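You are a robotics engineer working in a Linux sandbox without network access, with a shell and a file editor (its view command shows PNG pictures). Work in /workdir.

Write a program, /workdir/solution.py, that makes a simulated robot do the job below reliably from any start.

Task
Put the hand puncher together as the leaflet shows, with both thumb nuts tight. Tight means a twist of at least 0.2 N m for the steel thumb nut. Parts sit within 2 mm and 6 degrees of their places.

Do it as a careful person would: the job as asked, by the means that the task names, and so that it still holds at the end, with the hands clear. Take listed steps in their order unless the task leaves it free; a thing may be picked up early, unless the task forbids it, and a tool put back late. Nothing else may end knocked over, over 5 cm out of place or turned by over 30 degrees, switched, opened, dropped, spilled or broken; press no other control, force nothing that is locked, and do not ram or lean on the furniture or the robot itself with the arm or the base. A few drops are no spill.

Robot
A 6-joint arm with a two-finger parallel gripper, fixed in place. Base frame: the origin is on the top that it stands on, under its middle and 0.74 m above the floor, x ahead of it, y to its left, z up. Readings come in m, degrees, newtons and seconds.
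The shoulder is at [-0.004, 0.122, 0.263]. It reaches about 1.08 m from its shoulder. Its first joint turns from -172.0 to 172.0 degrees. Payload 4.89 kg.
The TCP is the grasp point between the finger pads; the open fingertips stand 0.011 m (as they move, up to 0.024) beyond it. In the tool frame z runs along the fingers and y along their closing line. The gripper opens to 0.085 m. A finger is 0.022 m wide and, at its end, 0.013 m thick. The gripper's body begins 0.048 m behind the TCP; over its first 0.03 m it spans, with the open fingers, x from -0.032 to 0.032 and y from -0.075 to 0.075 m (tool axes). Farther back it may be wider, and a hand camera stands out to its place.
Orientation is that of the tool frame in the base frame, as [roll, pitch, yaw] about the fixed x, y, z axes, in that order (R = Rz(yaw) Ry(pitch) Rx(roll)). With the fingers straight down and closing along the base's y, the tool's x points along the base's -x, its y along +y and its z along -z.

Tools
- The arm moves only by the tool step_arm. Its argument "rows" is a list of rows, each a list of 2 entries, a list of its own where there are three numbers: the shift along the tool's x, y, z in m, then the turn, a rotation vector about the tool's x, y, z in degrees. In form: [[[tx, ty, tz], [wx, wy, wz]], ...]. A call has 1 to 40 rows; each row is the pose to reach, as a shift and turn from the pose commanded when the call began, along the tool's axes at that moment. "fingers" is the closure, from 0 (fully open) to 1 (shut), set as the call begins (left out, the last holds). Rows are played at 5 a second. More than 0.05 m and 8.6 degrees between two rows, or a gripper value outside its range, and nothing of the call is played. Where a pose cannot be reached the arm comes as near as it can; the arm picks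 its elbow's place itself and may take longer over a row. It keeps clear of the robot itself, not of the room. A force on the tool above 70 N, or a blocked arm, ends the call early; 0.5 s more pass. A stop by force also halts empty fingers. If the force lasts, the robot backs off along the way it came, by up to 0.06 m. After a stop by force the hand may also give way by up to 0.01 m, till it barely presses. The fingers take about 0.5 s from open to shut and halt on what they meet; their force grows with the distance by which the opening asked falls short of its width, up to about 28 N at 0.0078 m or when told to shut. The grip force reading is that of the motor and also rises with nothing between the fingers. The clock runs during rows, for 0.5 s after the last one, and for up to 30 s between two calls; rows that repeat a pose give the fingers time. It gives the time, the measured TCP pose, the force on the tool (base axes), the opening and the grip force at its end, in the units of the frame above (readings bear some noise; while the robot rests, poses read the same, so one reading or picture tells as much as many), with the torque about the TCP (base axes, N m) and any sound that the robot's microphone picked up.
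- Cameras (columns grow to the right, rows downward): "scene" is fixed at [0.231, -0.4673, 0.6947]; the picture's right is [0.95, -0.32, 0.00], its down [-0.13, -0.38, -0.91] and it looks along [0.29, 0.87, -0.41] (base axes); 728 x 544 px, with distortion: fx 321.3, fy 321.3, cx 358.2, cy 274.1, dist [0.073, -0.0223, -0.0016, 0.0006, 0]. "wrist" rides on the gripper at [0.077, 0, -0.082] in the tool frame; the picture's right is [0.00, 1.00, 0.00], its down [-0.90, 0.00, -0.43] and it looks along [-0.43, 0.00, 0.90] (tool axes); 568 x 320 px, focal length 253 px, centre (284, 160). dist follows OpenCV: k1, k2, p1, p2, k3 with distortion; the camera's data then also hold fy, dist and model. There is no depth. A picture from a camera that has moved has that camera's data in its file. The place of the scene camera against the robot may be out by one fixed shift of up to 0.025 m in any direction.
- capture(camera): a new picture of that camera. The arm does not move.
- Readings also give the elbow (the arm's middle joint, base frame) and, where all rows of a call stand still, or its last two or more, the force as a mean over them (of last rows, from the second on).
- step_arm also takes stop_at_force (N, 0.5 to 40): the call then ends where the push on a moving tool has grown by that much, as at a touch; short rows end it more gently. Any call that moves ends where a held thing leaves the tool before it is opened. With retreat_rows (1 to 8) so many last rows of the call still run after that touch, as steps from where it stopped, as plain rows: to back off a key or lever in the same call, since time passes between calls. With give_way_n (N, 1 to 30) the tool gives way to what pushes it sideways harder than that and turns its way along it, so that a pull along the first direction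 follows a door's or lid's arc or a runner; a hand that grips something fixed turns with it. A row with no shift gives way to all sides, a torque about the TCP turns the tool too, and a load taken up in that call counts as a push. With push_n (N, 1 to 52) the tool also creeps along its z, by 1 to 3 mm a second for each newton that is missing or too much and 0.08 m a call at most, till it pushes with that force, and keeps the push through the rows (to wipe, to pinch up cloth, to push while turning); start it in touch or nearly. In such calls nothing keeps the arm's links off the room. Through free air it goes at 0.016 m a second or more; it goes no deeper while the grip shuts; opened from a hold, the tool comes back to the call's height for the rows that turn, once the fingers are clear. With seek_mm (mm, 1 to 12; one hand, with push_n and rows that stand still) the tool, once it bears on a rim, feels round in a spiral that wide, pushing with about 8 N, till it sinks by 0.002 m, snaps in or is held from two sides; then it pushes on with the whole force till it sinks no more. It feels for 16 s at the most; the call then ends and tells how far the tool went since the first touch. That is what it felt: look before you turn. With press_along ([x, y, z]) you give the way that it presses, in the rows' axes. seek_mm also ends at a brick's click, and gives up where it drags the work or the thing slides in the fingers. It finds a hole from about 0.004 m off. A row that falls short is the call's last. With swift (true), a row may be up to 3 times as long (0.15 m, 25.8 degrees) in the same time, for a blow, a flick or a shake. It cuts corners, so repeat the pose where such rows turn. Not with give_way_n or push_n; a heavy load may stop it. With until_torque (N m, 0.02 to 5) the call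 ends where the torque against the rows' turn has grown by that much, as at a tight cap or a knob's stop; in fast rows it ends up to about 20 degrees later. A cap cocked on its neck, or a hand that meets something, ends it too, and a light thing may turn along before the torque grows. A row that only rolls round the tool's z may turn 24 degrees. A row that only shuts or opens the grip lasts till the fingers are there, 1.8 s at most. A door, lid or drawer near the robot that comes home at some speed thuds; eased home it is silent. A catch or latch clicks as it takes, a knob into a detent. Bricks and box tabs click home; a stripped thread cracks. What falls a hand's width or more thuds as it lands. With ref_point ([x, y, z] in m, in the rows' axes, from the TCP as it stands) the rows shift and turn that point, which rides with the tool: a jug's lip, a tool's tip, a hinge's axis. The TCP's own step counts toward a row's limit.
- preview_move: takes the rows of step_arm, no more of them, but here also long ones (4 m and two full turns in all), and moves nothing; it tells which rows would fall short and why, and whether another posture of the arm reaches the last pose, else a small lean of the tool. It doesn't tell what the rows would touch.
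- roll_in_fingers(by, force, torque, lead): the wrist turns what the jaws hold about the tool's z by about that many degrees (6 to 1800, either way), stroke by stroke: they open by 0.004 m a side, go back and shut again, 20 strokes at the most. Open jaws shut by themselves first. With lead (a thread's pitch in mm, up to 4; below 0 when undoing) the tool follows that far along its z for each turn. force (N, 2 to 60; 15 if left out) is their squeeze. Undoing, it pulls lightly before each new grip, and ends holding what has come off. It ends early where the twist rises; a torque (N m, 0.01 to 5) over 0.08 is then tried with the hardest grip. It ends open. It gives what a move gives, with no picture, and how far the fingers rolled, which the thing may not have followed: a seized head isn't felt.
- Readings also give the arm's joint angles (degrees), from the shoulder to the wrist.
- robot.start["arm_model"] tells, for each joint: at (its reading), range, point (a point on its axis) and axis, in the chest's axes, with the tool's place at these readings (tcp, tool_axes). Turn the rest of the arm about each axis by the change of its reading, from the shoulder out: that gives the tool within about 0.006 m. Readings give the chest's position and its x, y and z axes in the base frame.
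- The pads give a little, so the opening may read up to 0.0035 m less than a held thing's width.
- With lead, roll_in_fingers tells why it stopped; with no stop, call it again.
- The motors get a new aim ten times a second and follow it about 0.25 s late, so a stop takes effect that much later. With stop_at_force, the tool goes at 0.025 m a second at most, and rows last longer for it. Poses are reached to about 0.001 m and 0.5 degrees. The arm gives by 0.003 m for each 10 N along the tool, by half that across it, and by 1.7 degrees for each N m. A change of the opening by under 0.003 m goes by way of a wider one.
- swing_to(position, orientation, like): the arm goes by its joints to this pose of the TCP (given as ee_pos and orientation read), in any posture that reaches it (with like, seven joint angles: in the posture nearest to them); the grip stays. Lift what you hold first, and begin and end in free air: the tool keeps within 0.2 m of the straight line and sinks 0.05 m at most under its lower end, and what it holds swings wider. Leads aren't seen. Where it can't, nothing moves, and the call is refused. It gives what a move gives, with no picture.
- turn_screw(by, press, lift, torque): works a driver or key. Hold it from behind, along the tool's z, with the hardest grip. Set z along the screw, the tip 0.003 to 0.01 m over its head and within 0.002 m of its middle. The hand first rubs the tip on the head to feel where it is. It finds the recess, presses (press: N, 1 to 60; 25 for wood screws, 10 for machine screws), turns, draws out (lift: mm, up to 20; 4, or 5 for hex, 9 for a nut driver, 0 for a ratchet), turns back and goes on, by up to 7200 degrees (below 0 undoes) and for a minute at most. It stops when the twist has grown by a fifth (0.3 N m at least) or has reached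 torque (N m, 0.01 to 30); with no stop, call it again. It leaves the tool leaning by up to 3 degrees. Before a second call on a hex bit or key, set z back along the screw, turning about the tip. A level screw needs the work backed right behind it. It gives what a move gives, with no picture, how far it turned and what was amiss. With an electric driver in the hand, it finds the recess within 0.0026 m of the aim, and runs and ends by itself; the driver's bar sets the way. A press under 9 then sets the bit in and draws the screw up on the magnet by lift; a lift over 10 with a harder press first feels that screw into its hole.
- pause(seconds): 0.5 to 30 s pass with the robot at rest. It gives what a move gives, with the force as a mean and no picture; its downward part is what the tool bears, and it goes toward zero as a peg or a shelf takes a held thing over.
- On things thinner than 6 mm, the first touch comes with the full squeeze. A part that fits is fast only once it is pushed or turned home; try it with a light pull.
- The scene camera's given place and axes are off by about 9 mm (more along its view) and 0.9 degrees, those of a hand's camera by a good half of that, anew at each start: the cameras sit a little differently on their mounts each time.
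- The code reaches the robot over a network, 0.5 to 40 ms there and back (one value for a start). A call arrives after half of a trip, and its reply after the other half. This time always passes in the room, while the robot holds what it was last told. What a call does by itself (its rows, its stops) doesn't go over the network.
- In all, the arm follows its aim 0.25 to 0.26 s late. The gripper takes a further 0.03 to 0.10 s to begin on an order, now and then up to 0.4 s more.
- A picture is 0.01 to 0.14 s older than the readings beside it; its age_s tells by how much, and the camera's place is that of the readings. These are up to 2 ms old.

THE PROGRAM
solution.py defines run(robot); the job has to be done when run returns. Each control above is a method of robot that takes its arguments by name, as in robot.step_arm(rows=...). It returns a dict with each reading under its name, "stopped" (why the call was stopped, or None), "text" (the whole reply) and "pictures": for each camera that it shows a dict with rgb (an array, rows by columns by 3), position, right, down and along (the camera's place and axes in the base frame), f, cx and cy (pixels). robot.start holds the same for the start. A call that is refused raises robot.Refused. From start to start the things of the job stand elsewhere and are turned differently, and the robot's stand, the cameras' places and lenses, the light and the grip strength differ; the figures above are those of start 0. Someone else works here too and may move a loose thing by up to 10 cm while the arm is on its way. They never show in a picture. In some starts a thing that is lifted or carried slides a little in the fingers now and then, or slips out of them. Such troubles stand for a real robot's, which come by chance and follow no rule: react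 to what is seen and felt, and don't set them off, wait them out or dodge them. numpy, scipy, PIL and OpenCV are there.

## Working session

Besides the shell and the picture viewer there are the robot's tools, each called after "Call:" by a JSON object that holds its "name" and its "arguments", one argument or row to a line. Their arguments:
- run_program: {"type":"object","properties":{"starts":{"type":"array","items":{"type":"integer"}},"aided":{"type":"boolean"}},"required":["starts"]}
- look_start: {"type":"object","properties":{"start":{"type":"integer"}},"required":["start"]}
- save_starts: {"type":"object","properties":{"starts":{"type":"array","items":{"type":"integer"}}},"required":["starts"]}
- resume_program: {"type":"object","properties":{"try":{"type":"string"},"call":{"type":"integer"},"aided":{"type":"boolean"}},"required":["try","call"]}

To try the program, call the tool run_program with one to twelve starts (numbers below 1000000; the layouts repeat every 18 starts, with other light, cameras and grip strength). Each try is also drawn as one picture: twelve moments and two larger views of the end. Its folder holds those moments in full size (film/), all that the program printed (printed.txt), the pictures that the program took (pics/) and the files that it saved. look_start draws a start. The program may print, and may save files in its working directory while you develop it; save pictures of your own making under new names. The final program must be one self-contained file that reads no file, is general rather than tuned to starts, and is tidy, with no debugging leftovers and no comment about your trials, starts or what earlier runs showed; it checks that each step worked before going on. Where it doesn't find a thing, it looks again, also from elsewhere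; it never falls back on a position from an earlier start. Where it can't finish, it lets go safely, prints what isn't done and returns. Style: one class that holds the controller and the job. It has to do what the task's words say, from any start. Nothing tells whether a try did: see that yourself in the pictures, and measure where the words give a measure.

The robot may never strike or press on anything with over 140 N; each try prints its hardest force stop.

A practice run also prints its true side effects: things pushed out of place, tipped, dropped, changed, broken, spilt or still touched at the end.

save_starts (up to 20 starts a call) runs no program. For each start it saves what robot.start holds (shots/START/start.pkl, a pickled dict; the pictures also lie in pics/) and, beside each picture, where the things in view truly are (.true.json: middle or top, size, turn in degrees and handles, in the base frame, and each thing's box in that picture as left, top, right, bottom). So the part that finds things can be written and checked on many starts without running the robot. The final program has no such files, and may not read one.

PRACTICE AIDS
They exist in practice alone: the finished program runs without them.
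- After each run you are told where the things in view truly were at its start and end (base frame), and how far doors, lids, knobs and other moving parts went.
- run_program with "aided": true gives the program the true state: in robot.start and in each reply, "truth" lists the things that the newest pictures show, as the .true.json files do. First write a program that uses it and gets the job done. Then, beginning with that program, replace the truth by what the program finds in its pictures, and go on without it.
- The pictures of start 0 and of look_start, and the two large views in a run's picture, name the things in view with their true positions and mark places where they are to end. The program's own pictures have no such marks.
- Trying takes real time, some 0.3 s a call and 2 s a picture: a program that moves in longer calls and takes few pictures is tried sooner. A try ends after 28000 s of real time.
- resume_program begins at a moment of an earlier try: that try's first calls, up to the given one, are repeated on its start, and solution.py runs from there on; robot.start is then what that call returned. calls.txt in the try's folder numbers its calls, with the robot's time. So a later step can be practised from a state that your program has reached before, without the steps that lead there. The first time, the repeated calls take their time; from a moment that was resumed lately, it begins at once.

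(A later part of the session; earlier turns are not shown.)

```bash
cd /workdir; cat src/40_planning.py
```

```text
# ---------------------------------------------------------------- grasps and viewpoints

def empty_slots():
    """The parts' places in the base's frame in the leaflet's order, with how far each part travels down into its place."""
    slots = []
    for kind, xs, y, z, depth in (("die", (-34, 34), -15, 11.4, 6.5), ("strip", (0,), 12.5, 18, 36), ("bar", (0,), 3.6, 31, 23),
                                  ("nut", (-78, 78), 22, 45, 9), ("spring", (-34, 34), -15, 42, 3),
                                  ("pin", (-34, 34), -15, 31.8, 30.2)):
        for x in xs:
            slot = body(kind, np.eye(3), np.array([x, y, z]) * MM)
            slot.depth, slot.filled, slot.tight = depth * MM, False, False
            slots.append(slot)
    return slots


def covers(upper, lower):
    return ((lower.kind, upper.kind) in (("die", "bar"), ("strip", "bar"), ("bar", "nut"), ("spring", "pin"))
            and (lower.kind != "spring" or upper.p[0] == lower.p[0]))


def grip(width, y, z0, z1, lowest, steepest, offsets=(0,)):
    """Where the pads take a part (mm): on a line from z0 to z1, shifted along x by one of the offsets.

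    To fit the part, their tips stay above `lowest` and the tool within `steepest` degrees of its axis.
    """
    line = np.linspace([0, y, z0], [0, y, z1], 12)
    return Record(width=width * MM, line=line * MM, lowest=lowest * MM, steepest=steepest, offsets=np.array(offsets) * MM)


GRIPS = {"die": grip(22, 0, 1, 16, 8, 16), "spring": grip(19, 0, 1, 19, 6, 16), "nut": grip(26.8, 0, 4, 14, 2.5, 1),
         "pin": grip(27.5, 0, 32, 44, 28, 56), "bar": grip(58.2, 0, 1, 13, 2.5, 16, (0, -8, 8, -25, 25)),
         "strip": grip(22, 9.55, 1, 12, 2.5, 16, (0, -12, 12, -30, 30, -50, 50))}
APPROACH = 0.045
RELEASE_GAP = 0.008
UPRIGHT, EITHER_END, LYING = (0,), (0, 180), (90, -90)
STANCES = {"die": (EITHER_END, LYING), "nut": (UPRIGHT, LYING, EITHER_END), "spring": (EITHER_END, LYING),
           "pin": (LYING, UPRIGHT), "strip": (EITHER_END,), "bar": (UPRIGHT,)}


def flipped(part):
    return centred(part.kind, part.R @ turn([0, 1, 0], 180), centre(part))


def width_askew(kind, skew):
    """The gap between the pads when they hold a long part that many degrees askew."""
    return GRIPS[kind].width / np.cos(np.radians(skew)) + 2 * PAD_HALF_WIDTH * np.tan(np.radians(skew))


def closings(part, freely):
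    """The lines along which the fingers may close on a part, as (direction, width, price).

    Freely, a round part may also be taken by its ends, and a long one askew.
    """
    width, axis = GRIPS[part.kind].width, part.R[:, 2]
    if part.shape.round:
        level = unit(np.cross(UP, axis)) if tilt(part) % 179 > 1 else part.R[:, 0]
        lines = [(turn(axis, a) @ level, width, 0) for a in range(0, 180, 15)]
        lines += [(axis, part.shape.size[2], 3)] * freely
    else:
        lines = [(part.R[:, 1], width, 0)]
        for skew in (0, -12, 12, -24, 24) * freely:
            lines.append((turn(UP, skew) @ unit(part.R[:, 1] * FLAT), width_askew(part.kind, abs(skew)), 1 + 0.15 * abs(skew)))
    return [(side * y, width, price) for y, width, price in lines for side in (1, -1) if abs(y[2]) < 0.4]


def grasp_options(part, steepest):
    """Ways to take a part with the tool at most `steepest` degrees off its axis, each with a cost."""
    spec = GRIPS[part.kind]
    variants = [part, flipped(part)] if part.kind in REVERSIBLE and tilt(part) > 70 else [part]
    for variant, (y, width, price) in product(variants, closings(part, steepest > 90)):
        axis = variant.R[:, 2]
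        by_its_ends = abs(y @ axis) > 0.7
        toward = UP if by_its_ends else axis
        for z in Rotation.from_rotvec(np.outer(range(0, 360, 3), y), degrees=True).apply(unit(y * (y @ toward) - toward)):
            slant = angle(z, -axis)
            if z[2] > -0.48 or slant > steepest:
                continue
            cost = price + 0.025 * slant + 0.008 * angle(z, -UP) + 3 * abs(y[2])
            line = centre(part) + np.linspace(-6, 6, 12)[:, None] * MM * z if by_its_ends else spec.line @ variant.R.T + variant.p
            for offset in spec.offsets if steepest > 90 else spec.offsets[:3]:
                yield Record(part=variant, R=np.column_stack([np.cross(y, z), y, z]), width=width,
                             line=line + offset * variant.R[:, 0], cost=cost + 30 * abs(offset))


def pad_place(grasp, lowest, floor):
    """The fingertips' place that covers most of the grip line and stays high enough, and the share covered."""
    part, R = grasp.part, grasp.R
    shifts = grid(np.arange(-8, 9), [0], np.arange(-4, 14, 0.5)) * MM
    tips = grasp.line.mean(0) + shifts @ R.T
    high = (((tips - part.p) @ part.R[:, 2] - PAD_HALF_WIDTH * abs(R[:, 0] @ part.R[:, 2]) >= lowest - 1e-6)
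            & (tips[:, 2] - PAD_HALF_WIDTH * abs(R[2, 0]) >= floor))
    local = (grasp.line - tips[:, None]) @ R
    inside = np.minimum(PAD_HALF_WIDTH - 1.5 * MM - abs(local[..., 0]), -local[..., 2])
    cover = high * np.clip(inside / (4 * MM) + 0.5, 0, 1).mean(1)
    best = np.argmax(cover - abs(shifts) @ [12, 0, 3])
    return tips[best], cover[best]


def gripped(part, pose, width):
    """A part in the tool frame, once the pads have centred it and squared it up as far as their gap tells."""
    held, y = relative(part, *pose), np.array([0.0, 1.0, 0.0])
    middle = GRIPS[part.kind].line.mean(0)
    if not part.shape.round:
        side, skews = y * np.sign(held.R[1, 1]), np.arange(5, 40)
        left = np.interp(width, width_askew(part.kind, skews), skews, left=0) / max(angle(held.R[:, 1], side), 5)
        square = tip_over(held.R[:, 1], side + min(left, 1) * (held.R[:, 1] - side))
    elif abs(held.R[1, 2]) > 0.7:
        square, middle = tip_over(held.R[:, 2], y * np.sign(held.R[1, 2])), part.shape.middle
    else:
        square = tip_over(held.R[:, 2], held.R[:, 2] * (1 - y))
    R = square @ held.R
    held = body(part.kind, R, (held.p + held.R @ middle) * (1 - y) - R @ middle)
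    held.width = width
    return held


def holding(held, goal):
    """The tool pose that puts the held part on the goal."""
    R = goal.R @ held.R.T
    return goal.p - R @ held.p, R


def tightness(pose, opening, things):
    """A cost for coming close to things beside the hand."""
    return 200 * max(0, 0.007 - clearance(shifted(pose, 0.006 * UP), opening, things))


def effort(start, end):
    """A cost for rolling the wrist far and for folding the arm up."""
    arm = posture(*end)
    return 0.002 * abs(arm.roll - posture(*start).roll) + 15 * max(0, 0.26 - arm.span)


def cheapest(options, surcharge):
    """The option with the least cost plus surcharge; a surcharge of None rules an option out."""
    best, least = None, np.inf
    for option in sorted(options, key=lambda o: o.cost):
        if option.cost >= least:
            break
        extra = surcharge(option)
        if extra is not None and option.cost + extra < least:
            best, least = option, option.cost + extra
    if best:
        best.cost = least
    return best


def plan_insertion(held, start, goal, things):
    """The tool's pose with the held part on its goal; round parts may turn on the spot."""
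    opening = held.width + RELEASE_GAP
    poses = [holding(held, body(goal.kind, turn(UP, yaw) @ goal.R, goal.p))
             for yaw in (range(0, 360, 20) if held.shape.round else [0])]

    def surcharge(option):
        if min(clearance(shifted(option.pose, rise * UP), opening, things) for rise in (0, 0.05)) > 0.3 * MM:
            return tightness(option.pose, opening, things)
    return cheapest([Record(pose=pose, cost=effort(start, pose)) for pose in poses if comfortable(pose)], surcharge)


def free_spots(table, near, things):
    """Places on bare cloth, the best first: roomy ones, well within reach and close to a point."""
    cells = table.cells[(norm(table.cells) > 0.38) & (norm(table.cells) < 0.9)]
    room = np.min([table.to_rim(cells)[0]] + [distance(cells + 0.012 * UP, thing) for thing in things], axis=0)
    costs = norm(cells - near) + 5 * np.maximum(0.09 - room, 0) + 10 * (room < 0.035)
    spots = []
    while len(spots) < 20 and costs.min() < 10:
        spots.append(cells[costs.argmin()])
        costs[norm(cells - spots[-1]) < 0.045] = np.inf
    return spots


def plan_set_down(held, start, slopes, spots, table, things):
    """A tool pose that puts the held part on one of the spots, its axis at about one of the slopes,
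    where it can be taken up again."""
    pitch = np.degrees(np.arctan2(held.R[0, 2], held.R[2, 2]))
    by_its_ends = abs(held.R[1, 2]) > 0.7
    points, room = hand_points(round((held.width + RELEASE_GAP) / MM))
    options = []
    for slope, slack in product(slopes, (0, -8, 8, -16, 16) if held.shape.round else (0,)):
        lean = slack if by_its_ends else wrap(180 + pitch - slope - slack)
        R = tool_axes(0, lean)
        part = carried(held, np.zeros(3), R)
        foot = centre(part) * FLAT + skin(part)[:, 2].min() * UP
        if abs(lean) < 60 and (points @ R[2] - room).min() > foot[2] + 0.3 * MM and (slopes == LYING or not by_its_ends):
            options += [Record(R=R, foot=foot, way=way, spot=spot, cost=0.06 * rank + 0.04 * abs(slack))
                        for rank, spot in enumerate(spots) for way in range(0, 360, 30)]

    def surcharge(option):
        spin = turn(UP, option.way)
        option.pose = option.spot - spin @ option.foot, spin @ option.R
        part = carried(held, *option.pose)
        poses = [(shifted(option.pose, 0.015 * UP), held)]
        if slopes == LYING:
            poses.append(((centre(part) + 0.02 * UP, tool_axes(heading(part.R[:, 2]), -50)), None))
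        if (all(comfortable(pose) for pose, _ in poses) and table.to_rim(skin(part) * FLAT)[0].min() > 0.01
                and all(clearance(pose, held.width + 0.014, things, load) > 0.008 for pose, load in poses)):
            one_grip_only = not held.shape.round and abs(posture(option.pose[0], tool_axes(option.way)).roll) % 150 < 30
            return 0.4 * sum(effort(start, pose) for pose, _ in poses) + one_grip_only
    return cheapest(options, surcharge)


def plan_grasp(part, start, steepest, lowest, plan_release, things, failed=()):
    """The best grasp that can be reached, that is unlike the failed ones, and for which `plan_release` finds a way to let go."""
    floor = skin(part)[:, 2].min() + 1.5 * MM
    upright = body(part.kind, np.eye(3), np.zeros(3))
    best_cover = pad_place(Record(part=upright, R=tool_axes(0), line=GRIPS[part.kind].line), lowest, 1.5 * MM)[1]

    def surcharge(grasp):
        for rise in np.array([0, 2, 5, 9, 14]) * MM:
            tips, cover = pad_place(grasp, lowest, floor + rise)
            pose = grasp.pose = tips - finger_depth(grasp.width) * grasp.R[:, 2], grasp.R
            steps = [shifted(pose, -back * grasp.R[:, 2]) for back in np.linspace(0, APPROACH, 4)]
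            if cover < 0.33 or not comfortable(pose) or posture(*steps[-1]).room < 0.015:
                return None
            lifts = all(clearance(shifted(pose, up * UP), grasp.width, things) > 0.5 * MM for up in (0, 0.012, 0.025))
            for gap, price in ((0.014, 0), (0.008, 0.4)) if lifts else ():
                grasp.opening = min(grasp.width + gap, FULL_OPENING)
                if all(clearance(step, grasp.opening, things + [grasp.part]) > 0.5 * MM for step in steps):
                    release = plan_release(gripped(grasp.part, pose, grasp.width), pose)
                    repeats = sum(norm(p - pose[0]) < 0.012 and norm(turn_vector(R.T @ pose[1])) < 20 for p, R in failed)
                    return release and (price + 3 * max(0, best_cover - cover) + effort(start, pose) + 1.5 * repeats
                                        + tightness(pose, grasp.opening, things) + 0.5 * release.cost)
    return cheapest(grasp_options(part, steepest), surcharge)


def plan_view(target, reach, start, things, earlier=(), facing=None):
    """A tool pose from which the camera sees the target, from another side than in the earlier views."""
    rays = [unit([-0.3, side, 1]) for side in (0, -0.45, 0.45)] + [unit([-0.8, 0, 1])]
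    facings = [facing] if facing is not None else heading(-start[1][:, 0] * FLAT) + np.arange(0, 360, 30)
    options = []
    for way, lean, ray, longer in product(facings, (0, -15, 15, -30, 30, -45), rays, (1, 1.25, 1.6)):
        R = tool_axes(way, lean)
        eye = target - R @ ray * reach * longer
        pose = eye - R @ CAMERA_PLACE, R
        alike = sum(max(0, 42 - angle(eye - target, view.p - target)) for view in earlier)
        cost = (0.004 * norm(turn_vector(start[1].T @ R)) + 0.004 * abs(lean) + norm(pose[0] - start[0]) + 0.4 * abs(ray[1])
                + 2 * (longer - 1) + 0.04 * alike + 0.03 * max(0, angle(eye - target, UP) - 30))
        options.append(Record(pose=pose, eye=eye, cost=cost))
    ring = circle(*target, 0.012, 8)[0]
    blockers = [thing for thing in things if distance(target, thing) > 0.004]

    def surcharge(option):
        if comfortable(option.pose) and clearance(option.pose, FULL_OPENING, things, floor=TALLEST_PART) > 0.014:
            return effort(start, option.pose) + 3 * hidden(ring, option.eye, blockers).mean()
    return cheapest(options, surcharge)
```

```bash
cd /workdir; cat src/50_job.py
```

```text
# ---------------------------------------------------------------- the robot and its job

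HIGH = 0.4
THREAD_PITCH = 1.25 * MM
TIGHT_TORQUES = (0.3, 0.26, 0.23)  # N m; the lower ones serve where the pads slip before the first is reached
LONGEST_SLIDE = 0.009
MOST_STALLS = 7
SWEEPS = ((0, 0), (0.08, 120), (-0.08, -120), (0, 60))  # each with its shift to the side and the camera's turn
ANYWHERE = grid(np.arange(0.0, 1.25, 0.01), np.arange(-1.1, 0.9, 0.01), [0.0])


class Setback(Exception):
    """A step did not work as planned."""


class Assembler:
    def __init__(self, robot):
        self.robot = robot
        self.read(robot.start)
        self.mount_error = np.zeros(6)
        self.calibrated = False
        self.cloth = self.table = self.board = self.base = self.held = None
        self.scenery, self.loose, self.failed_grasps = [], [], []
        self.slots = empty_slots()

    # ---- moving

    def read(self, reply):
        self.p = np.array(reply["ee_pos"])
        self.R = Rotation.from_euler("xyz", reply["orientation"], degrees=True).as_matrix()
        self.pose = self.p, self.R
        self.opening = reply["opening"]
        return reply["stopped"]

    def call(self, control, **arguments):
        """Runs one of the robot's controls; returns why it stopped early, if it did."""
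        try:
            stopped = self.read(getattr(self.robot, control)(**arguments))
        except self.robot.Refused as refusal:
            raise Setback(f"{control} was refused: {refusal}") from refusal
        if self.held and self.opening < self.held.width / 2:
            kind, self.held = self.held.kind, None
            raise Setback(f"the {kind} is no longer in the fingers")
        return stopped

    def play(self, poses, **options):
        while poses:
            if norm(poses[0][0] - self.p) > 0.035 or norm(turn_vector(self.R.T @ poses[0][1])) > 6:
                poses = between(self.pose, poses[0]) + poses[1:]
            turned = [norm(turn_vector(self.R.T @ R)) > 150 for _, R in poses[:39]] + [True]
            count = turned.index(True) + 1
            rows = [[((p - self.p) @ self.R).tolist(), turn_vector(self.R.T @ R).tolist()] for p, R in poses[:count]]
            stopped = self.call("step_arm", rows=rows, **options)
            if stopped:
                return stopped
            poses = poses[count:]

    def move(self, *legs):
        """Goes through free air along legs of (pose, step)."""
        poses, start = [], self.pose
        for end, step in legs:
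            if norm(end[0] - start[0]) > 0.1 * MM or not np.allclose(end[1], start[1], atol=1e-3):
                poses += between(start, end, step)
                start = end
        stopped = self.play(poses + [start])
        if stopped or norm(start[0] - self.p) > 0.015:
            raise Setback(stopped or "the arm fell short of its aim")

    def travel(self, pose):
        legs = route(self.pose, pose, self.opening, self.things(), self.held)
        if not legs:
            raise Setback("there is no clear way for the arm")
        self.move(*legs)

    def settle(self, pose):
        for _ in range(2):
            if norm(pose[0] - self.p) > 0.4 * MM or norm(turn_vector(self.R.T @ pose[1])) > 0.3:
                self.move((pose, 0.003))

    def feel(self, target, force, step):
        """Shifts the tool toward a point until it meets something; returns how far it is from the point."""
        shares = spread(0, 1, step / max(norm(target - self.p), step))[1:]
        self.play([shifted(self.pose, t * (target - self.p)) for t in shares], stop_at_force=force)
        return norm(target - self.p)

    def set_fingers(self, opening):
        self.play([self.pose] * 2, fingers=float(np.clip(1 - opening / FULL_OPENING, 0, 1)))

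    def release(self):
        """Opens a little and leaves upward."""
        width, self.held = self.opening, None
        self.set_fingers(width + RELEASE_GAP + 1.5 * MM)
        self.rise(0.045)

    def rise(self, height):
        self.move((lifted(self.pose, self.p[2] + height), 0.015))

    # ---- looking

    def fitted(self):
        return [slot for slot in self.slots if slot.filled]

    def to_fit(self):
        return [slot for slot in self.slots if not slot.filled]

    def in_place(self, slot):
        return carried(slot, self.base.p, self.base.R)

    def assembly(self):
        return members(self.base, self.fitted()) if self.base else []

    def things(self):
        return self.scenery + self.loose + self.assembly()

    def look(self):
        view = prepare(self.robot.capture(camera="wrist")["pictures"]["wrist"], self.opening, *self.pose)
        mount(view, self.mount_error, 4 if self.calibrated else 12)
        if self.cloth is None:
            self.cloth = cloth_tone([view])
        classify(view, self.cloth)
        return view

    def look_down(self, way, radius):
        self.travel((radius * along(way) + HIGH * UP, tool_axes(way)))
        return self.look()

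    def look_at(self, target, reach, earlier=(), facing=None):
        """A view of the target, or none if the arm cannot get there."""
        place = plan_view(target, reach, self.pose, self.things(), earlier, facing)
        if not place:
            return []
        self.travel(place.pose)
        return [self.look()]

    def look_round(self, target, reach, count):
        """Views of the target from different sides."""
        if self.opening < FULL_OPENING - 0.005:
            self.set_fingers(FULL_OPENING)
        views = []
        for _ in range(count):
            views += self.look_at(target, reach, views)
        if not views:
            raise Setback("there is no place to look from")
        return views

    # ---- finding things

    def take_stock(self, sweeps):
        """Finds out anew where everything is and which parts are in place."""
        self.set_fingers(FULL_OPENING)
        views = self.overview()
        if self.calibrated:
            self.review_all()
        else:
            self.calibrate_camera(views)
        self.survey(views, sweeps)

    def overview(self):
        """Finds the base, the board and the leaflet from high up."""
        if not self.scenery:
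            self.rise(HIGH - self.p[2])
        views = []
        for way in (heading(self.base.p) if self.base else -15, 20, -50, 60, -90):
            views.append(self.look_down(way, 0.42))
            if self.find_base(views):
                break
        else:
            raise Setback("the base is nowhere to be seen")
        views += [self.look_down(heading(self.base.p), radius) for radius in (0.6, 0.82)]
        self.cloth = cloth_tone(views[-3:-1])
        for view in views:
            classify(view, self.cloth)
        self.find_scenery(views)
        return views

    def find_base(self, views):
        found = find_large("base", views, None, [], ANYWHERE)
        guesses = [centred("base", found.R @ turn(UP, yaw), centre(found)) for yaw in (0, 180)] if found else []
        bases = [fit(guess, views, [], RESTING, riders=self.fitted()) for guess in guesses + self.assembly()[:1]]
        scores = [support(members(base, self.fitted()), views, []) for base in bases]
        if bases and max(scores) > CONVINCING or found and found.score > 0.3:
            self.base = bases[np.argmax(scores)]
            return True

    def find_scenery(self, views):
        """The board and the leaflet that faces it; whatever stands beside the leaflet is kept clear of as a whole."""
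        self.table, found = map_table(views), []
        places = ANYWHERE[within(self.table.hull, ANYWHERE)]
        for kind in ("board", "leaflet"):
            thing = find_large(kind, views, None, found + self.assembly(), places, *found, last_seen=self.scenery)
            if not thing or thing.score < 0.3:
                raise Setback(f"the {kind} is nowhere to be seen")
            found.append(thing)
        self.board, leaflet = found
        self.scenery = [self.board, leaflet, body("clutter", leaflet.R, leaflet.p)]

    def calibrate_camera(self, far_views):
        """Finds how the camera sits on its mount, from views all round the bare base."""
        views = []
        for way, reach in ((-135, 0.16), (-45, 0.2), (45, 0.16), (135, 0.2)):
            views += self.look_at(self.base.p + 0.018 * UP, reach, facing=heading(self.base.p) + way)
        blue = [Record(**{**vars(view), "tensor": edge_tensor(cv2.GaussianBlur(view.colour["blue"], (0, 0), 1.5))})
                for view in views]
        rough, error = calibrate(self.base, blue, self.mount_error, (24, 18, 12, 8, 6))
        results = []
        for yaw in (0, 180):
            base, fine = calibrate(centred("base", rough.R @ turn(UP, yaw), centre(rough)), views, error, (6, 4, 3, 2, 1.5))
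            results.append((support([base], views, []), base, fine))
        score, base, error = max(results, key=lambda result: result[0])
        if len(views) < 3 or score < 0.65:
            raise Setback("the views of the base do not agree")
        self.base, self.mount_error = calibrate(base, views + far_views, error, (3, 2, 1.5, 1.2, 1, 1, 1))
        self.calibrated = True
        for view in far_views:
            mount(view, self.mount_error)

    def survey(self, far_views, sweeps):
        """Finds the loose parts by so many sweeps along the table, and by more while some are missing or in doubt."""
        wanted = Counter(slot.kind for slot in self.to_fit())
        way = unit((self.board.p - self.base.p) * FLAT)
        length = norm(self.board.p - self.base.p)
        views = []
        for count, (side, spin) in enumerate(SWEEPS, 1):
            for step in spread(-0.1, length + 0.2, 0.13):
                target = self.base.p + step * way + side * np.cross(UP, way)
                views += self.look_at(target, 0.28, facing=heading(way) + spin)
            if count < min(sweeps, len(SWEEPS)):
                continue
            self.find_scenery(far_views + views)
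            known = self.scenery + self.assembly()
            large = []
            for kind in ("strip", "bar"):
                part = wanted[kind] and find_large(kind, views + far_views[-1:], self.table, known + large, ANYWHERE)
                if part and part.score > CONVINCING:
                    large.append(part)
            small = {kind: count for kind, count in wanted.items() if SHAPES[kind].round}
            self.loose = large + find_small(small, views, self.table, known + large)
            self.table = map_table(far_views + views, self.loose)
            if sum(part.score > CERTAIN for part in self.loose) == len(self.to_fit()):
                return

    def inspect(self, part):
        """Looks closely at a loose part and returns it as it truly lies, with the views of it."""
        views = self.look_round(thickest(part), 0.15, 2) if part.shape.round else self.look_round(centre(part), 0.2, 3)
        others = without(self.things(), part)
        if part.shape.round:
            found = find_round(part.kind, clues(part.kind, views, self.table, others), others, thickest(part), 0.024)
        else:
            found = find_large(part.kind, views, self.table, others, ANYWHERE[norm(ANYWHERE - part.p * FLAT) < 0.03])
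        if not found or found.score < CONVINCING:
            raise Setback(f"the {part.kind} is not where it was")
        if part.kind == "nut" and wrong_way_up(found, views):
            found = flipped(found)
        found.views = views
        self.loose = without(self.loose, part) + [found]
        return found

    def locate_base(self, views, riders, in_front):
        others = self.scenery + self.loose + [in_front]
        base = fit(self.base, views, others, RESTING, riders=riders)
        if support(members(base, riders), views, others, unseen=1) < CONVINCING:
            raise Setback("the base is not where it was")
        self.base = base

    def seated(self, slot, views):
        """The part as it sits in its place, or None; a nut may sit anywhere on its stud."""
        planned = self.in_place(slot)
        others = self.scenery + members(self.base, without(self.fitted(), slot))
        play = 0.008 if slot.kind == "nut" else 0
        guesses = [body(slot.kind, planned.R, planned.p + rise * UP) for rise in np.linspace(0, play, 5 if play else 1)]
        part = max((fit(guess, views, others, stiffness(2, 2), (3, 2, 1.5, 1, 1)) for guess in guesses),
                   key=lambda part: support([part], views, others))
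        part.rise = part.p[2] - planned.p[2]
        shown = support([part], views, others) > 0.55 and colour_shares(part, clues(slot.kind, views, None, []))[0] > 0.2
        aside = norm((thickest(part) - thickest(planned) if part.shape.round else part.p - planned.p) * FLAT)
        if shown and aside < 2 * MM and -2 * MM < part.rise < play + 2 * MM and tilt(part) < 6:
            return part

    def review(self, slot):
        """Checks from two sides whether a place holds its part, and returns the part if so."""
        believed, slot.filled = slot.filled, True
        try:
            views = self.look_round(centre(self.in_place(slot)), 0.17, 2)
        finally:
            slot.filled = believed
        self.locate_base(views, without(self.fitted(), slot), self.in_place(slot))
        part = self.seated(slot, views)
        slot.filled, slot.tight = bool(part), bool(part) and slot.tight
        return part

    def review_all(self):
        """Checks the places of the parts that show, and those that are to be filled next."""
        next_kinds = [slot.kind for slot in self.to_fit()[:1]]
        for slot in self.slots[::-1]:
            if (slot.filled or slot.kind in next_kinds) and not any(covers(upper, slot) for upper in self.fitted()):
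                self.review(slot)

    # ---- handling parts

    def way_down(self, slopes, things):
        """A planner that puts a held part on bare cloth between the base and the board."""
        spots = free_spots(self.table, self.base.p + 0.2 * unit(self.board.p - self.base.p), things)
        return lambda held, start: plan_set_down(held, start, slopes, spots, self.table, things)

    def choose_grasp(self, part, slot):
        """A grasp that serves to fit the part; failing that, one to put it down more handily."""
        others, spec = without(self.things(), part), GRIPS[part.kind]
        if slot and (part.kind in ("strip", "bar", "pin") or tilt(part) < 1):
            goal = self.in_place(slot)
            grasp = plan_grasp(part, self.pose, spec.steepest, spec.lowest,
                               lambda held, start: plan_insertion(held, start, goal, others), others, self.failed_grasps)
            if grasp:
                return grasp, True
        for slopes in STANCES[part.kind]:
            grasp = plan_grasp(part, self.pose, 180, -1 if slopes == LYING else 2.5 * MM,
                               self.way_down(slopes, others), others, self.failed_grasps)
            if grasp:
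                return grasp, False
        return None, False

    def pick(self, part, grasp):
        """Takes a part as planned and lifts it clear; the grasp counts as failed until the part is in the fingers."""
        others = without(self.things(), part)
        self.failed_grasps.append(grasp.pose)
        self.set_fingers(grasp.opening)
        before = shifted(grasp.pose, -APPROACH * grasp.R[:, 2])
        self.travel(before)
        self.settle(before)
        if self.feel(grasp.pose[0], 6, 0.004) > 0.004:
            raise Setback(f"something is in the way to the {part.kind}")
        view = self.look()
        ties = stiffness([2, 2, 0.1], [0.1, 0.1, 2]) if tilt(part) % 179 < 1 else stiffness(1, 2)
        seen = fit(grasp.part, [view] + part.views, others, ties, (3, 2, 1.5, 1, 1))
        if support([seen], [view], others) < 0.3:
            raise Setback(f"the {part.kind} is not between the fingers")
        self.set_fingers(0)
        if not min(grasp.width, GRIPS[part.kind].width) - 0.004 < self.opening < grasp.width + 0.005:
            raise Setback(f"the fingers did not close on the {part.kind}")
        self.held = gripped(seen, self.pose, self.opening)
        self.loose = without(self.loose, part)
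        self.failed_grasps.pop()
        self.held.first_seen = self.see_held(self.look())
        self.rise(0.04)

    def see_held(self, view):
        """The held part in the tool frame, as a view shows it."""
        ties = stiffness([2, 0.2, 2], [0.3, 3, 0.3], self.R)
        fits = [fit(carried(self.held, self.p + rise * MM * UP, self.R), [view], [], ties) for rise in (0, -2, 2)]
        return relative(max(fits, key=lambda part: support([part], [view], [])), *self.pose)

    def set_down(self):
        """Puts the held part on bare cloth and returns it as it should lie."""
        for slopes in STANCES[self.held.kind]:
            place = self.way_down(slopes, self.things())(self.held, self.pose)
            if place:
                break
        else:
            raise Setback(f"there is no room to put the {self.held.kind} down")
        self.travel(shifted(place.pose, 0.03 * UP))
        if self.feel(place.pose[0] - 0.004 * UP, 3, 0.002) > 0.015:
            raise Setback(f"something lies where the {self.held.kind} was to be put down")
        part = carried(self.held, *self.pose)
        self.loose.append(part)
        self.release()
        return part

    def make_room(self, part):
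        """Moves a close neighbour of a part that cannot be grasped."""
        def gap(other):
            return distance(skin(other), part).min()

        for other in sorted((other for other in without(self.loose, part) if gap(other) < 0.06), key=gap):
            other = self.inspect(other)
            grasp, _ = self.choose_grasp(other, None)
            if grasp:
                self.pick(other, grasp)
                self.set_down()
                return
        raise Setback(f"the {part.kind} cannot be grasped as it lies")

    def insert(self, slot):
        """Carries the held part to its place and lowers it in; tells whether it went all the way."""
        for _ in range(2):
            plan = plan_insertion(self.held, self.pose, self.in_place(slot), self.things())
            if not plan:
                return False
            self.travel(shifted(plan.pose, max(slot.depth + 0.016, 0.07 - slot.p[2]) * UP))
            if self.feel(plan.pose[0] + (slot.depth + LONGEST_SLIDE) * UP, 5, 0.004) > 0.006:
                raise Setback(f"something is in the way of the {slot.kind}")
            view = self.look()
            seen = self.see_held(view)
            if min(norm(turn_vector(seen.R.T @ before.R)) for before in (self.held, self.held.first_seen)) > 6:
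                return False
            self.locate_base([view], self.fitted(), carried(self.held, *self.pose))
            goal = self.in_place(slot)
            if self.held.shape.round:
                goal.R = plan.pose[1] @ self.held.R
            end = holding(self.held, goal)
            if self.lower_into(slot, end):
                return True
            self.feel(np.r_[self.p[:2], end[0][2] + slot.depth + 0.016], 15, 0.003)
        return False

    def lower_into(self, slot, end):
        """Feels down to the end pose, and round for the opening where the part comes to bear too early.

        A part that has sunk in the fingers is home early: it is then hemmed in, or has gone most of a long way.
        """
        self.settle(shifted(end, (slot.depth + LONGEST_SLIDE) * UP))
        before, hemmed_in = np.inf, False
        for attempt in range(4):
            self.feel(np.r_[(self.p if attempt else end[0])[:2], end[0][2] - 0.003], 4, MM)
            short = self.p[2] - end[0][2]
            if slot.kind == "nut":
                return short < slot.depth + 1.5 * MM
            stays = before - short < 1.5 * MM and short < LONGEST_SLIDE
            if short < 1.3 * MM or stays and (hemmed_in or slot.depth > 2 * LONGEST_SLIDE):
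                return True
            if attempt < 3:
                before = short
                hemmed_in = self.play([self.pose] * 2, push_n=6, seek_mm=3, press_along=(-UP @ self.R).tolist())
        return False

    def twist(self, degrees, torque):
        """Turns the nut between the jaws; tells whether its twist reached the torque on the way."""
        stopped = self.call("roll_in_fingers", by=degrees, force=15, torque=torque, lead=THREAD_PITCH / MM)
        return "torque asked for" in (stopped or "")

    def screw_down(self, slot):
        """Turns a nut till it bears, or till the fingertips are about to touch the bar; tells whether it bears."""
        self.held = None
        for _ in range(6):
            room = self.p[2] - finger_depth(GRIPS["nut"].width) - self.in_place(slot).p[2] - 0.8 * MM
            if room < 0.1 * MM:
                break
            if self.twist(min(360 * room / THREAD_PITCH, 1800), TIGHT_TORQUES[-1]):
                return True
        return False

    def install(self, slot):
        """Brings a part to its place, by way of the cloth if it cannot be fitted as it lies."""
        parts = sorted((part for part in self.loose if part.kind == slot.kind), key=lambda part: norm(part.p - self.base.p))
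        if not parts:
            raise Setback(f"no loose {slot.kind} was found")
        part = parts[0]
        for _ in range(6):
            part = self.inspect(part)
            grasp, direct = self.choose_grasp(part, slot)
            if not grasp:
                self.make_room(part)
                continue
            self.pick(part, grasp)
            if direct and self.insert(slot):
                slot.filled = True
                if slot.kind == "nut":
                    self.screw_down(slot)
                    self.rise(0.045)
                else:
                    self.release()
                if not self.review(slot):
                    raise Setback(f"the {slot.kind} does not sit in its place")
                return
            part = self.set_down()
        raise Setback(f"the {slot.kind} does not go into its place")

    def tighten(self, slot):
        """Tries the twist of a nut on its stud once more, and checks that it has come down on the bar."""
        nut = self.review(slot)
        if not nut:
            raise Setback("a nut is not on its stud")
        nut = body("nut", np.eye(3), self.in_place(slot).p + max(nut.rise, 0) * UP)
        others = self.scenery + self.loose + members(self.base, without(self.fitted(), slot))
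        grasp = plan_grasp(nut, self.pose, 1, GRIPS["nut"].lowest, lambda held, start: Record(cost=0), others)
        if not grasp:
            raise Setback("a nut cannot be reached")
        self.set_fingers(grasp.opening)
        self.travel(shifted(grasp.pose, 0.025 * UP))
        if self.feel(grasp.pose[0], 6, 0.003) > 0.004:
            raise Setback("something is in the way to a nut")
        self.settle(grasp.pose)
        twisted = self.screw_down(slot) and any(self.twist(90, torque) for torque in TIGHT_TORQUES)
        self.rise(0.045)
        nut = self.review(slot)
        slot.tight = bool(twisted and nut and nut.rise < 3 * MM)
        if not slot.tight:
            raise Setback("a nut did not come tight")

    # ---- the job

    def assemble(self):
        for slot in self.slots:
            if slot.kind == "spring":
                for nut in self.slots:
                    if nut.kind == "nut" and not nut.tight:
                        self.tighten(nut)
            if not slot.filled:
                self.install(slot)

    def let_go(self):
        """Leaves the hand empty, open and above the parts."""
        try:
            if self.held:
                self.set_down()
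        except Setback as setback:
            print(f"Setback: {setback}.")
        if self.held:
            self.feel(self.p * FLAT, 3, 0.003)
        if self.held or self.p[2] < 0.12:
            self.release()

    def undone(self):
        return ([f"fit a {slot.kind}" for slot in self.to_fit()]
                + ["tighten a nut" for slot in self.slots if slot.kind == "nut" and not slot.tight])

    def run(self):
        """Does the job; after a setback it takes stock and goes on, until too many in a row bring no progress."""
        stalls, fewest = 0, len(self.undone())
        while stalls < MOST_STALLS:
            try:
                self.let_go()
                self.take_stock(sweeps=1 + stalls)
                self.assemble()
                break
            except Setback as setback:
                print(f"Setback: {setback}.")
                left = len(self.undone())
                stalls, fewest = 1 if left < fewest else stalls + 1, min(left, fewest)
        try:
            self.let_go()
            self.look_down(heading(self.p), 0.5)
        except Setback as setback:
            print(f"The hand could not withdraw: {setback}.")
        left = self.undone()
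        print(f"Not done: {', '.join(left)}." if left else "The hand puncher is assembled and both nuts are tight.")


def run(robot):
    Assembler(robot).run()
```

```bash
cd /workdir; cat dev/ed.py dev/lib.py dev/tap.py dev/sum.py dev/build.sh; ls runs | tail -30
```

```text
def sub(f,a,b,n=1):
    f='/workdir/src/'+{'G':'10_geometry','A':'20_arm','V':'30_vision','F':'35_finding','P':'40_planning','J':'50_job'}.get(f,f)+'.py' if len(f)==1 else f
    s=open(f).read(); assert s.count(a)>=1,(f,a); open(f,'w').write(s.replace(a,b,n))
import glob,pickle,sys,os
sys.path.insert(0,'/workdir/dev')
from util import *
exec(compile(''.join(open(f).read() for f in sorted(glob.glob('/workdir/src/*.py'))),'/workdir/dev/all.py','exec'))
open('/workdir/dev/all.py','w').write(''.join(open(f).read() for f in sorted(glob.glob('/workdir/src/*.py'))))
from util import grid as tile
exec('def grid(*axes):\n    return np.stack(np.meshgrid(*axes, indexing="ij"), -1).reshape(-1, len(axes))')
np.set_printoptions(precision=3, suppress=True, linewidth=170)
STARTS=[0,1,2,3,4,5,7,9,10,11,14,16]
NAMES={'hand punch base':'base','stop strip':'strip','guide bar':'bar','punch die':'die','rubber spring':'spring','punch pin':'pin','steel thumb nut':'nut','punch parts board':'board','leaflet':'leaflet'}
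def dataset(s,run='007'):
    V={};T={}
    for f in sorted(glob.glob(f'/workdir/runs/{run}_start{s}/*.pkl')):
        n=os.path.basename(f)[:-4]; o=pickle.load(open(f,'rb'))
        for t in o.get('truth',[]):
            if t['name'] in NAMES: T[(t['name'],tuple(np.round(t['centre'],2)))]=t
        if 'wrist' in o['pictures']:
            st=o['state']; v=prepare(o['pictures']['wrist'],st['opening'],np.array(st['ee_pos']),Rotation.from_euler('xyz',st['orientation'],degrees=True).as_matrix()); v.name=n; mount(v,np.zeros(6),12); V[n]=v
    B=[]
    for t in T.values():
        k=NAMES[t['name']]
        if k in SHAPES: b=centred(k,turn(UP,t['yaw']),np.array(t['centre'])); b.tilt=t['tilt']; b.t=t; B.append(b)
    return V,B
def draw(v,things,s=2,around=None,size=(120,120),mask=False,occl=True):
    im=cv2.resize(np.ascontiguousarray(v.rgb[:,:,::-1]),None,fx=s,fy=s,interpolation=cv2.INTER_CUBIC)
    if mask:
        c,_=cv2.findContours(cv2.resize(v.free,None,fx=s,fy=s,interpolation=0),cv2.RETR_LIST,cv2.CHAIN_APPROX_NONE); cv2.drawContours(im,c,-1,(255,255,0),1)
    for t in things:
        for a in seen_edges(v,t,[o for o in things if o is not t] if occl else [])[1]: cv2.circle(im,tuple((((a+.5)*s-.5)*16).astype(int)),14,(0,255,0),-1,cv2.LINE_AA,4)
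    if around is not None:
        u=(project(v,around)+.5)*s; im=cv2.getRectSubPix(im,(int(size[0]*s),int(size[1]*s)),(float(round(u[0]))+.5,float(round(u[1]))+.5))
    return im
class Fake:
    Refused=KeyError
    start=dict(ee_pos=[.6,0,.15],orientation=[180,0,180],opening=.085,stopped=None)
def restore(path):
    a=Assembler(Fake()); d=pickle.load(open(path,'rb')); vars(a).update(d)
    a.board=[t for t in a.scenery if t.kind=='board'][0]
    for t in a.loose+a.scenery+a.slots+[a.base]: t.shape=SHAPES[t.kind]
    return a
def blame(pose,opening,things,held=None):
    return ' '.join('%s %.1f'%(n,1000*c) for n,c in [('table',clearance(pose,opening,[],held))]+[(t.kind,clearance(pose,opening,[t],held,-1)) for t in things] if c<.004)
def loadv(run,n,err=None,cloth=None):
    o=pickle.load(open(f'/workdir/runs/{run}/v{n:03d}.pkl','rb')); st=o['state']
    v=prepare(o['pictures']['wrist'],st['opening'],np.array(st['ee_pos']),Rotation.from_euler('xyz',st['orientation'],degrees=True).as_matrix())
    v.n=n; v.truth=[t for t in o.get('truth',[]) if t['name'] in NAMES]
    mount(v,np.zeros(6) if err is None else err,12 if err is None else 4)
    if cloth is not None: classify(v,cloth)
    return v
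def nums(run,pre='v'): return sorted(int(os.path.basename(f)[len(pre):-4]) for f in glob.glob(f'/workdir/runs/{run}/{pre}[0-9]*.pkl'))
def state(run,n):
    s=[k for k in nums(run,'state') if k<=n] or nums(run,'state')[:1]
    return restore(f'/workdir/runs/{run}/state{s[-1]:03d}.pkl')
def truthof(v,kind): return [centred(kind,turn(UP,t['yaw']),np.array(t['centre'])) for t in v.truth if NAMES[t['name']]==kind]


# ================================================================ development wrapper
import pickle, time, traceback, builtins
np.set_printoptions(precision=2, suppress=True, linewidth=200)
NAMES={'hand punch base':'base','stop strip':'strip','guide bar':'bar','punch die':'die','rubber spring':'spring','punch pin':'pin','steel thumb nut':'nut','punch parts board':'board','leaflet':'leaflet'}
LOG=open('log.txt','w')
class Tap:
    def __init__(s,r): s.r=r; s.start=r.start; s.Refused=r.Refused; s.n=0; s.state=r.start; s.truth=[]; s.T=[]
    def __getattr__(s,name):
        def f(**kw):
            o=getattr(s.r,name)(**kw); s.n+=1
            if name=='capture':
                pickle.dump(dict(o,state={k:v for k,v in s.state.items() if k!='pictures'}),open('v%03d.pkl'%s.n,'wb'))
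                s.truth=[t for t in o.get('truth',[]) if t['name'] in NAMES]
                s.T=[t for t in s.T if not any(u['name']==t['name'] and norm(np.array(u['centre'])-t['centre'])<.015 for u in s.truth)]+s.truth
            elif 'ee_pos' in o:
                s.state=o
                if name!='step_arm' or 'push_n' in kw or (o['stopped'] and 'stop_at_force' not in kw):
                    log('   ',name,'seek' if 'push_n' in kw else '',str(o['stopped'])[:70],o.get('fingers rolled',''),np.array(o['ft_force']))
                snd=[l[:90] for l in o['text'].split('\n') if l.strip() and not l.startswith(('time_s','ee_pos','orient','ft_force','wrist_t','opening','grip_f','joint','elbow','chest','stopped','fingers rolled','mean','ft_','truth','the twist','strokes','the tool went','stops so far'))]
                if snd: log('    SOUND',snd)
            return o
        return f
def log(*x): builtins.print('#%d %.0fs'%(TAP.n,TAP.state['time_s']),*x,file=LOG,flush=True)
def print(*x): log('PRINT',*x); builtins.print(*x)
def versus(t,fresh=False):
    if t is None: return 'None'
    c=[u for u in (TAP.truth if fresh else TAP.T) if NAMES[u['name']]==t.kind]; s='%s%s t%.0f'%(t.kind,' %.2f'%t.score if hasattr(t,'score') else '',tilt(t))
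    if not c: return s+' at %s'%(centre(t)*1000)
    u=min(c,key=lambda u:norm(np.array(u['centre'])-centre(t))); d=(centre(t)-u['centre'])*1000
    return '%s%s/%d d[%.1f %.1f %.1f]%s'%('!!' if norm(d)>5 or abs(tilt(t)-u['tilt'])>6 else '',s,u['tilt'],*d,'' if t.shape.round else ' y%.1f'%wrap(heading(t.R[:,0])-u['yaw']))
def hook(name,after):
    old=getattr(Assembler,name)
    def new(self,*a,**k):
        t=time.process_time(); r=old(self,*a,**k)
        try: log(name,after(self,r,*a,**k),'cpu%.0f'%(time.process_time()-t))
        except Exception: log(name,traceback.format_exc())
        return r
    setattr(Assembler,name,new)
_support=support; LAST=[]
def support(g,v,o,**k):
    r=_support(g,v,o,**k); LAST[:]=[r,g]; return r
def snapshot(s,name):
    pickle.dump({k:([Record(**{a:b for a,b in vars(t).items() if a not in('views','shape','first_seen','terms')}) for t in v] if isinstance(v,list) else v) for k,v in vars(s).items() if k not in('robot','held','failed_grasps') and (k!='table' or name=='state')},open('%s%03d.pkl'%(name,TAP.n),'wb')); return ''
hook('overview',lambda s,r:', '.join(versus(t) for t in [s.base]+s.scenery[:2]))
hook('calibrate_camera',lambda s,r,v:'%s %s %s'%(s.mount_error[:3]*1000,np.degrees(s.mount_error[3:]),versus(s.base)))
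hook('survey',lambda s,r,*a:snapshot(s,'state')+', '.join(versus(t) for t in s.scenery[:2]+s.loose))
hook('inspect',lambda s,r,p:snapshot(s,'state')+versus(r)+' r%.2f'%norm(r.p))
hook('choose_grasp',lambda s,r,*a:r[0] and 'direct %s lean %.0f slant %.0f open %.0f cost %.2f'%(r[1],angle(r[0].R[:,2],-UP),angle(r[0].R[:,2],-r[0].part.R[:,2]),r[0].opening*1000,r[0].cost))
hook('pick',lambda s,r,p,g:'support %.2f open %.1f'%(LAST[0],s.opening*1000))
hook('see_held',lambda s,r,v:'%s %s model: %s open %.1f'%(departure(r,s.held)[:3]*1000,np.degrees(departure(r,s.held)[3:]),versus(carried(s.held,*s.pose),True),s.opening*1000))
hook('locate_base',lambda s,r,*a:'support %.2f %s'%(LAST[0],versus(s.base)))
hook('seated',lambda s,r,sl,v:'%s | support %.2f colour %.2f %s off %s'%(r and 'ok',LAST[0],colour_shares(LAST[1][0],clues(sl.kind,v,None,[]))[0],versus(LAST[1][0]),(LAST[1][0].p-s.in_place(sl).p)*1000))
hook('lower_into',lambda s,r,sl,e:'%s %s'%(r,(s.p-e[0])*1000))
hook('set_down',lambda s,r:'at %s tilt %.0f low %.1f'%(r.p*1000,tilt(r),skin(r)[:,2].min()*1000))
_feel=Assembler.feel
def feel(self,target,force,step):
    r=_feel(self,target,force,step)
    if force==6 and r>.0025: log('    blocked %.1f'%(r*1000),TAP.state['stopped'] and TAP.state['stopped'][:60],np.array(TAP.state['ft_force']))
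    return r
Assembler.feel=feel
def run(robot):
    global TAP
    TAP=Tap(robot)
    try: Assembler(TAP).run()
    except Exception: log(traceback.format_exc()); raise
_route=route
def route(start,end,opening,things,held):
    r=_route(start,end,opening,things,held)
    if held: log('    route',r and [round(l[0][0][2]*1000) for l in r],round(start[0][2]*1000))
    return r
import re,sys,glob,numpy as np,collections
S=collections.defaultdict(list)
for f in sorted(glob.glob(f'/workdir/runs/{sys.argv[1]}_start*/log.txt')):
    s=f.split('start')[1].split('/')[0]
    for l in open(f):
        l=l.strip(); n=l.split()[0] if l else ''
        if 'Traceback' in l or 'Error' in l: print(s,l[:150])
        if 'PRINT' in l and 'assembled' not in l or 'choose_grasp None' in l or 'SOUND' in l: print(s,l[:130])
        for step in ('survey','inspect','calibrate_camera'):
            if f' {step} ' in l:
                for m in re.finditer(r'(!!)?(\w+) ?([\d.]+)? t(\d+)/(\d+) d\[(.*?)\]',l):
                    e=np.linalg.norm(np.array(m[6].split(),float)); sc=float(m[3] or 1); S[step,m[2]].append((sc,e))
                    if m[2]!='leaflet' and (m[1] or e>2.5 or sc<.6) or e>10: print(s,n,step,m[0])
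        m=re.search(r'seated (\w+) \| support ([\d.]+) colour ([\d.]+) (!!)?(\w+)',l)
        if m and (m[1]=='ok' and (m[4] or float(m[2])<.66 or float(m[3])<.35) or m[1]=='None' and (not m[4] or float(m[2])>.45 and float(m[3])>.1)): print(s,l[:140])
        if 'lower_into False' in l: print(s,l[:100])
        m=re.search(r'pick support ([\d.]+)',l)
        if m and (float(m[1])<.45 or '!!' in l): print(s,l[:120])
        m=re.search(r'locate_base support ([\d.]+) .* d\[(.*?)\]',l)
        if m and (float(m[1])<.5 or np.linalg.norm(np.array(m[2].split(),float))>2): print(s,l[:120])
if len(sys.argv)>2:
    for k,v in sorted(S.items()): v=np.array(v); print(k,len(v),'score min %.2f med %.2f err med %.1f max %.1f'%(v[:,0].min(),np.median(v[:,0]),np.median(v[:,1]),v[:,1].max()))
#!/bin/sh
cd /workdir
if [ "$1" = dev ]; then cat src/*.py dev/tap.py $2 > solution.py; else cat src/*.py > solution.py; fi
python3 -m py_compile solution.py && wc -l solution.py
013_start61
013_start63
014_start63
015_start63
016_start57
016_start58
016_start64
017_start56
017_start57
018_start56
019_start65
019_start66
019_start67
019_start68
020_start69
020_start70
020_start71
020_start72
020_start73
020_start74
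020_start75
020_start76
021_start70
021_start75
021_start77
021_start78
021_start79
021_start80
021_start81
021_start82
```

```bash
cd /workdir; python3 dev/sum.py 021 | cut -c1-220 | head -80; grep -n "nut" runs/021_start81/log.txt | cut -c1-260 | head -80
```

```text
70 #31 survey !!nut 0.73 t11/0 d[2.2 0.3 -2.9]
70 #147 321s pick support 0.29 open 60.0 cpu0
70 #355 1061s choose_grasp None cpu17
70 #355 1061s PRINT Setback: the pin cannot be grasped as it lies.
70 #414 1187s choose_grasp None cpu14
70 #414 1187s PRINT Setback: the pin cannot be grasped as it lies.
70 #488 1332s choose_grasp None cpu15
70 #488 1332s PRINT Setback: the pin cannot be grasped as it lies.
70 #577 1498s choose_grasp None cpu19
70 #577 1498s PRINT Setback: the pin cannot be grasped as it lies.
70 #666 1670s choose_grasp None cpu20
70 #666 1670s PRINT Setback: the pin cannot be grasped as it lies.
70 #755 1838s choose_grasp None cpu19
70 #755 1838s PRINT Setback: the pin cannot be grasped as it lies.
75 #117 250s PRINT Setback: the strip is no longer in the fingers.
75 #358 1102s PRINT Setback: the spring is no longer in the fingers.
77 #28 survey !!nut 0.71 t180/0 d[0.9 -1.0 -0.6]
78 #238 790s seated ok | support 0.65 colour 0.93 nut t1/0 d[0.1 -0.8 1.9] off [-0.47  0.64  1.46] cpu0
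79 #136 292s PRINT Setback: the strip is no longer in the fingers.
81 #31 survey !!bar 0.77 t11/12 d[0.4 -4.2 -3.5]
81 #31 survey !!die 0.76 t79/90 d[-4.2 1.7 3.9]
81 #44 107s PRINT Setback: the die is no longer in the fingers.
81 #89 survey !!die 0.81 t0/180 d[0.7 -0.2 -0.5]
81 #120 261s PRINT Setback: the die is no longer in the fingers.
81 #180 survey !!die 0.81 t0/180 d[0.4 -0.1 -0.5]
81 #184 380s PRINT Setback: the die is not where it was.
81 #260 survey !!die 0.82 t0/180 d[0.4 -0.2 -0.5]
81 #291 inspect !!die 0.89 t0/180 d[-0.0 0.5 -0.5]
81 #309 inspect !!die 0.85 t0/0 d[16.2 1.6 -0.5]
81 #333 662s seated ok | support 0.86 colour 0.79 !!die t1/180 d[0.3 0.7 -0.5] off [-0.21 -0.32 -0.39] cpu0
81 #443 916s PRINT Setback: the nut does not sit in its place.
82 #30 survey nut 0.68 t0/0 d[0.9 -2.4 -0.6]
82 #213 727s     SOUND ['out of reach, approached as far as the arm can: row 9 (row 9: the arm would meet the robot']
82 #213 727s PRINT Setback: the arm fell short of its aim.
3:#31 49s survey board 0.81 t0/0 d[-0.4 0.2 -0.5] y-0.0, leaflet 0.83 t0/0 d[-0.7 -3.3 -0.5] y0.1, strip 0.91 t0/0 d[0.4 0.3 -0.5] y-0.0, !!bar 0.77 t11/12 d[0.4 -4.2 -3.5] y-0.4, spring 0.88 t0/0 d[0.2 -0.1 0.0], spring 0.85 t0/0 d[0.1 0.7 -0.0], pin 0.80 t0/
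15:#89 169s survey board 0.83 t0/0 d[-0.1 0.3 -0.5] y-0.1, leaflet 0.79 t0/0 d[-0.7 -3.0 -0.5] y0.1, strip 0.89 t0/0 d[0.7 0.2 -0.5] y-0.0, bar 0.79 t12/12 d[-0.7 0.7 0.6] y-0.1, spring 0.88 t0/0 d[0.4 0.2 0.0], spring 0.83 t0/0 d[0.5 1.1 -0.0], !!die 0.81 t0/
32:#180 344s survey board 0.83 t0/0 d[-0.1 0.4 -0.5] y-0.1, leaflet 0.85 t0/0 d[-0.6 -2.5 -0.5] y0.1, strip 0.91 t0/0 d[0.6 0.4 -0.5] y-0.1, bar 0.80 t12/12 d[-0.5 0.8 0.6] y-0.1, spring 0.89 t0/0 d[0.5 0.2 -0.0], die 0.89 t0/0 d[0.8 0.0 -0.5], spring 0.87 t0/
39:#260 485s survey board 0.81 t0/0 d[-0.1 0.3 -0.5] y-0.1, leaflet 0.85 t0/0 d[-0.5 -2.6 -0.5] y0.1, strip 0.88 t0/0 d[0.6 0.3 -0.5] y-0.1, bar 0.80 t12/12 d[-0.6 0.4 0.3] y-0.2, spring 0.89 t0/0 d[0.6 0.2 0.0], spring 0.88 t0/0 d[0.6 0.9 0.0], die 0.85 t0/0 
89:#398 812s inspect nut 0.75 t0/0 d[0.7 -0.1 -0.6] r0.56 cpu2
91:#406 827s see_held [ 0.42 -0.07 -0.73] [-0.01 -0.71 -0.  ] model: nut t0/3 d[0.2 0.6 -0.6] open 27.3 cpu0
95:#416 852s inspect nut 0.74 t0/0 d[0.2 0.6 -0.7] r0.72 cpu2
97:#424 866s see_held [-0.41 -0.02 -0.18] [-0.01 -3.48 -0.  ] model: nut t0/2 d[0.4 0.0 -0.7] open 26.8 cpu0
100:#428 873s see_held [-1.24  0.03 -0.06] [ 0.01  0.84 -0.  ] model: nut t0/2 d[0.1 0.3 -0.5] open 26.8 cpu0
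110:#443 916s seated None | support 0.22 colour 0.81 !!nut t1/2 d[0.5 -0.9 -18.6] off [ 0.02 -0.36  0.02] cpu0
111:#443 916s PRINT Setback: the nut does not sit in its place.
114:#456 936s seated None | support 0.19 colour 0.82 !!nut t1/2 d[-42.5 149.4 -19.3] off [-0.26 -0.05 -0.64] cpu0
116:#460 942s seated None | support 0.23 colour 0.92 !!nut t0/2 d[1.3 -0.4 -20.5] off [ 0.57  0.05 -1.81] cpu0
119:#492 981s survey board 0.92 t0/0 d[-0.0 0.2 -0.5] y-0.0, leaflet 0.80 t0/0 d[-0.4 -3.3 -0.5] y0.1, spring 0.89 t0/0 d[0.4 -0.2 0.0], pin 0.80 t0/0 d[-0.4 -0.3 0.3], nut 0.80 t0/0 d[0.3 -0.0 -0.6], spring 0.79 t0/0 d[-0.1 1.0 -0.0], pin 0.77 t0/0 d[-0.1 0.5
120:#496 1016s inspect nut 0.75 t0/0 d[0.6 -0.1 -0.6] r0.75 cpu2
122:#504 1030s see_held [-0.31 -0.01  0.14] [-0.   -4.92 -0.  ] model: nut t0/2 d[0.0 -0.3 -0.6] open 27.7 cpu0
125:#508 1038s see_held [-0.46 -0.02  0.79] [ 0.01 -3.45  0.  ] model: nut t0/2 d[-0.1 0.4 0.1] open 27.7 cpu0
132:#518 1197s seated ok | support 0.76 colour 0.95 nut t2/0 d[-0.2 -0.1 0.6] off [-0.15 -0.15  0.33] cpu0
133:#522 1205s inspect nut 0.73 t0/0 d[-1.0 0.1 -0.7] r0.80 cpu2
135:#530 1219s see_held [-0.39 -0.01 -0.13] [ 0.01  0.86 -0.  ] model: nut t0/2 d[-0.6 -0.7 -0.6] open 27.3 cpu0
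138:#534 1229s see_held [ 0.98  0.11 -1.76] [ 0.03  2.09 -0.  ] model: nut t0/2 d[-0.3 -0.7 -1.0] open 27.3 cpu0
145:#546 1394s seated ok | support 0.74 colour 0.98 nut t1/0 d[1.0 -0.6 0.6] off [ 0.36 -0.79  0.28] cpu0
147:#550 1399s seated ok | support 0.71 colour 0.93 nut t1/0 d[0.6 -0.1 1.3] off [-0.11 -0.59  1.02] cpu0
151:#563 1440s seated ok | support 0.74 colour 0.96 nut t2/0 d[0.4 0.6 0.8] off [ 0.34 -0.16  0.49] cpu0
153:#567 1445s seated ok | support 0.78 colour 0.96 nut t0/0 d[0.2 -0.0 -0.4] off [-0.24 -0.44 -0.69] cpu0
157:#580 1484s seated ok | support 0.81 colour 0.96 nut t0/0 d[0.2 -0.2 -0.0] off [ 0.12 -0.71 -0.35] cpu0
199:#690 1689s PRINT The hand puncher is assembled and both nuts are tight.
```

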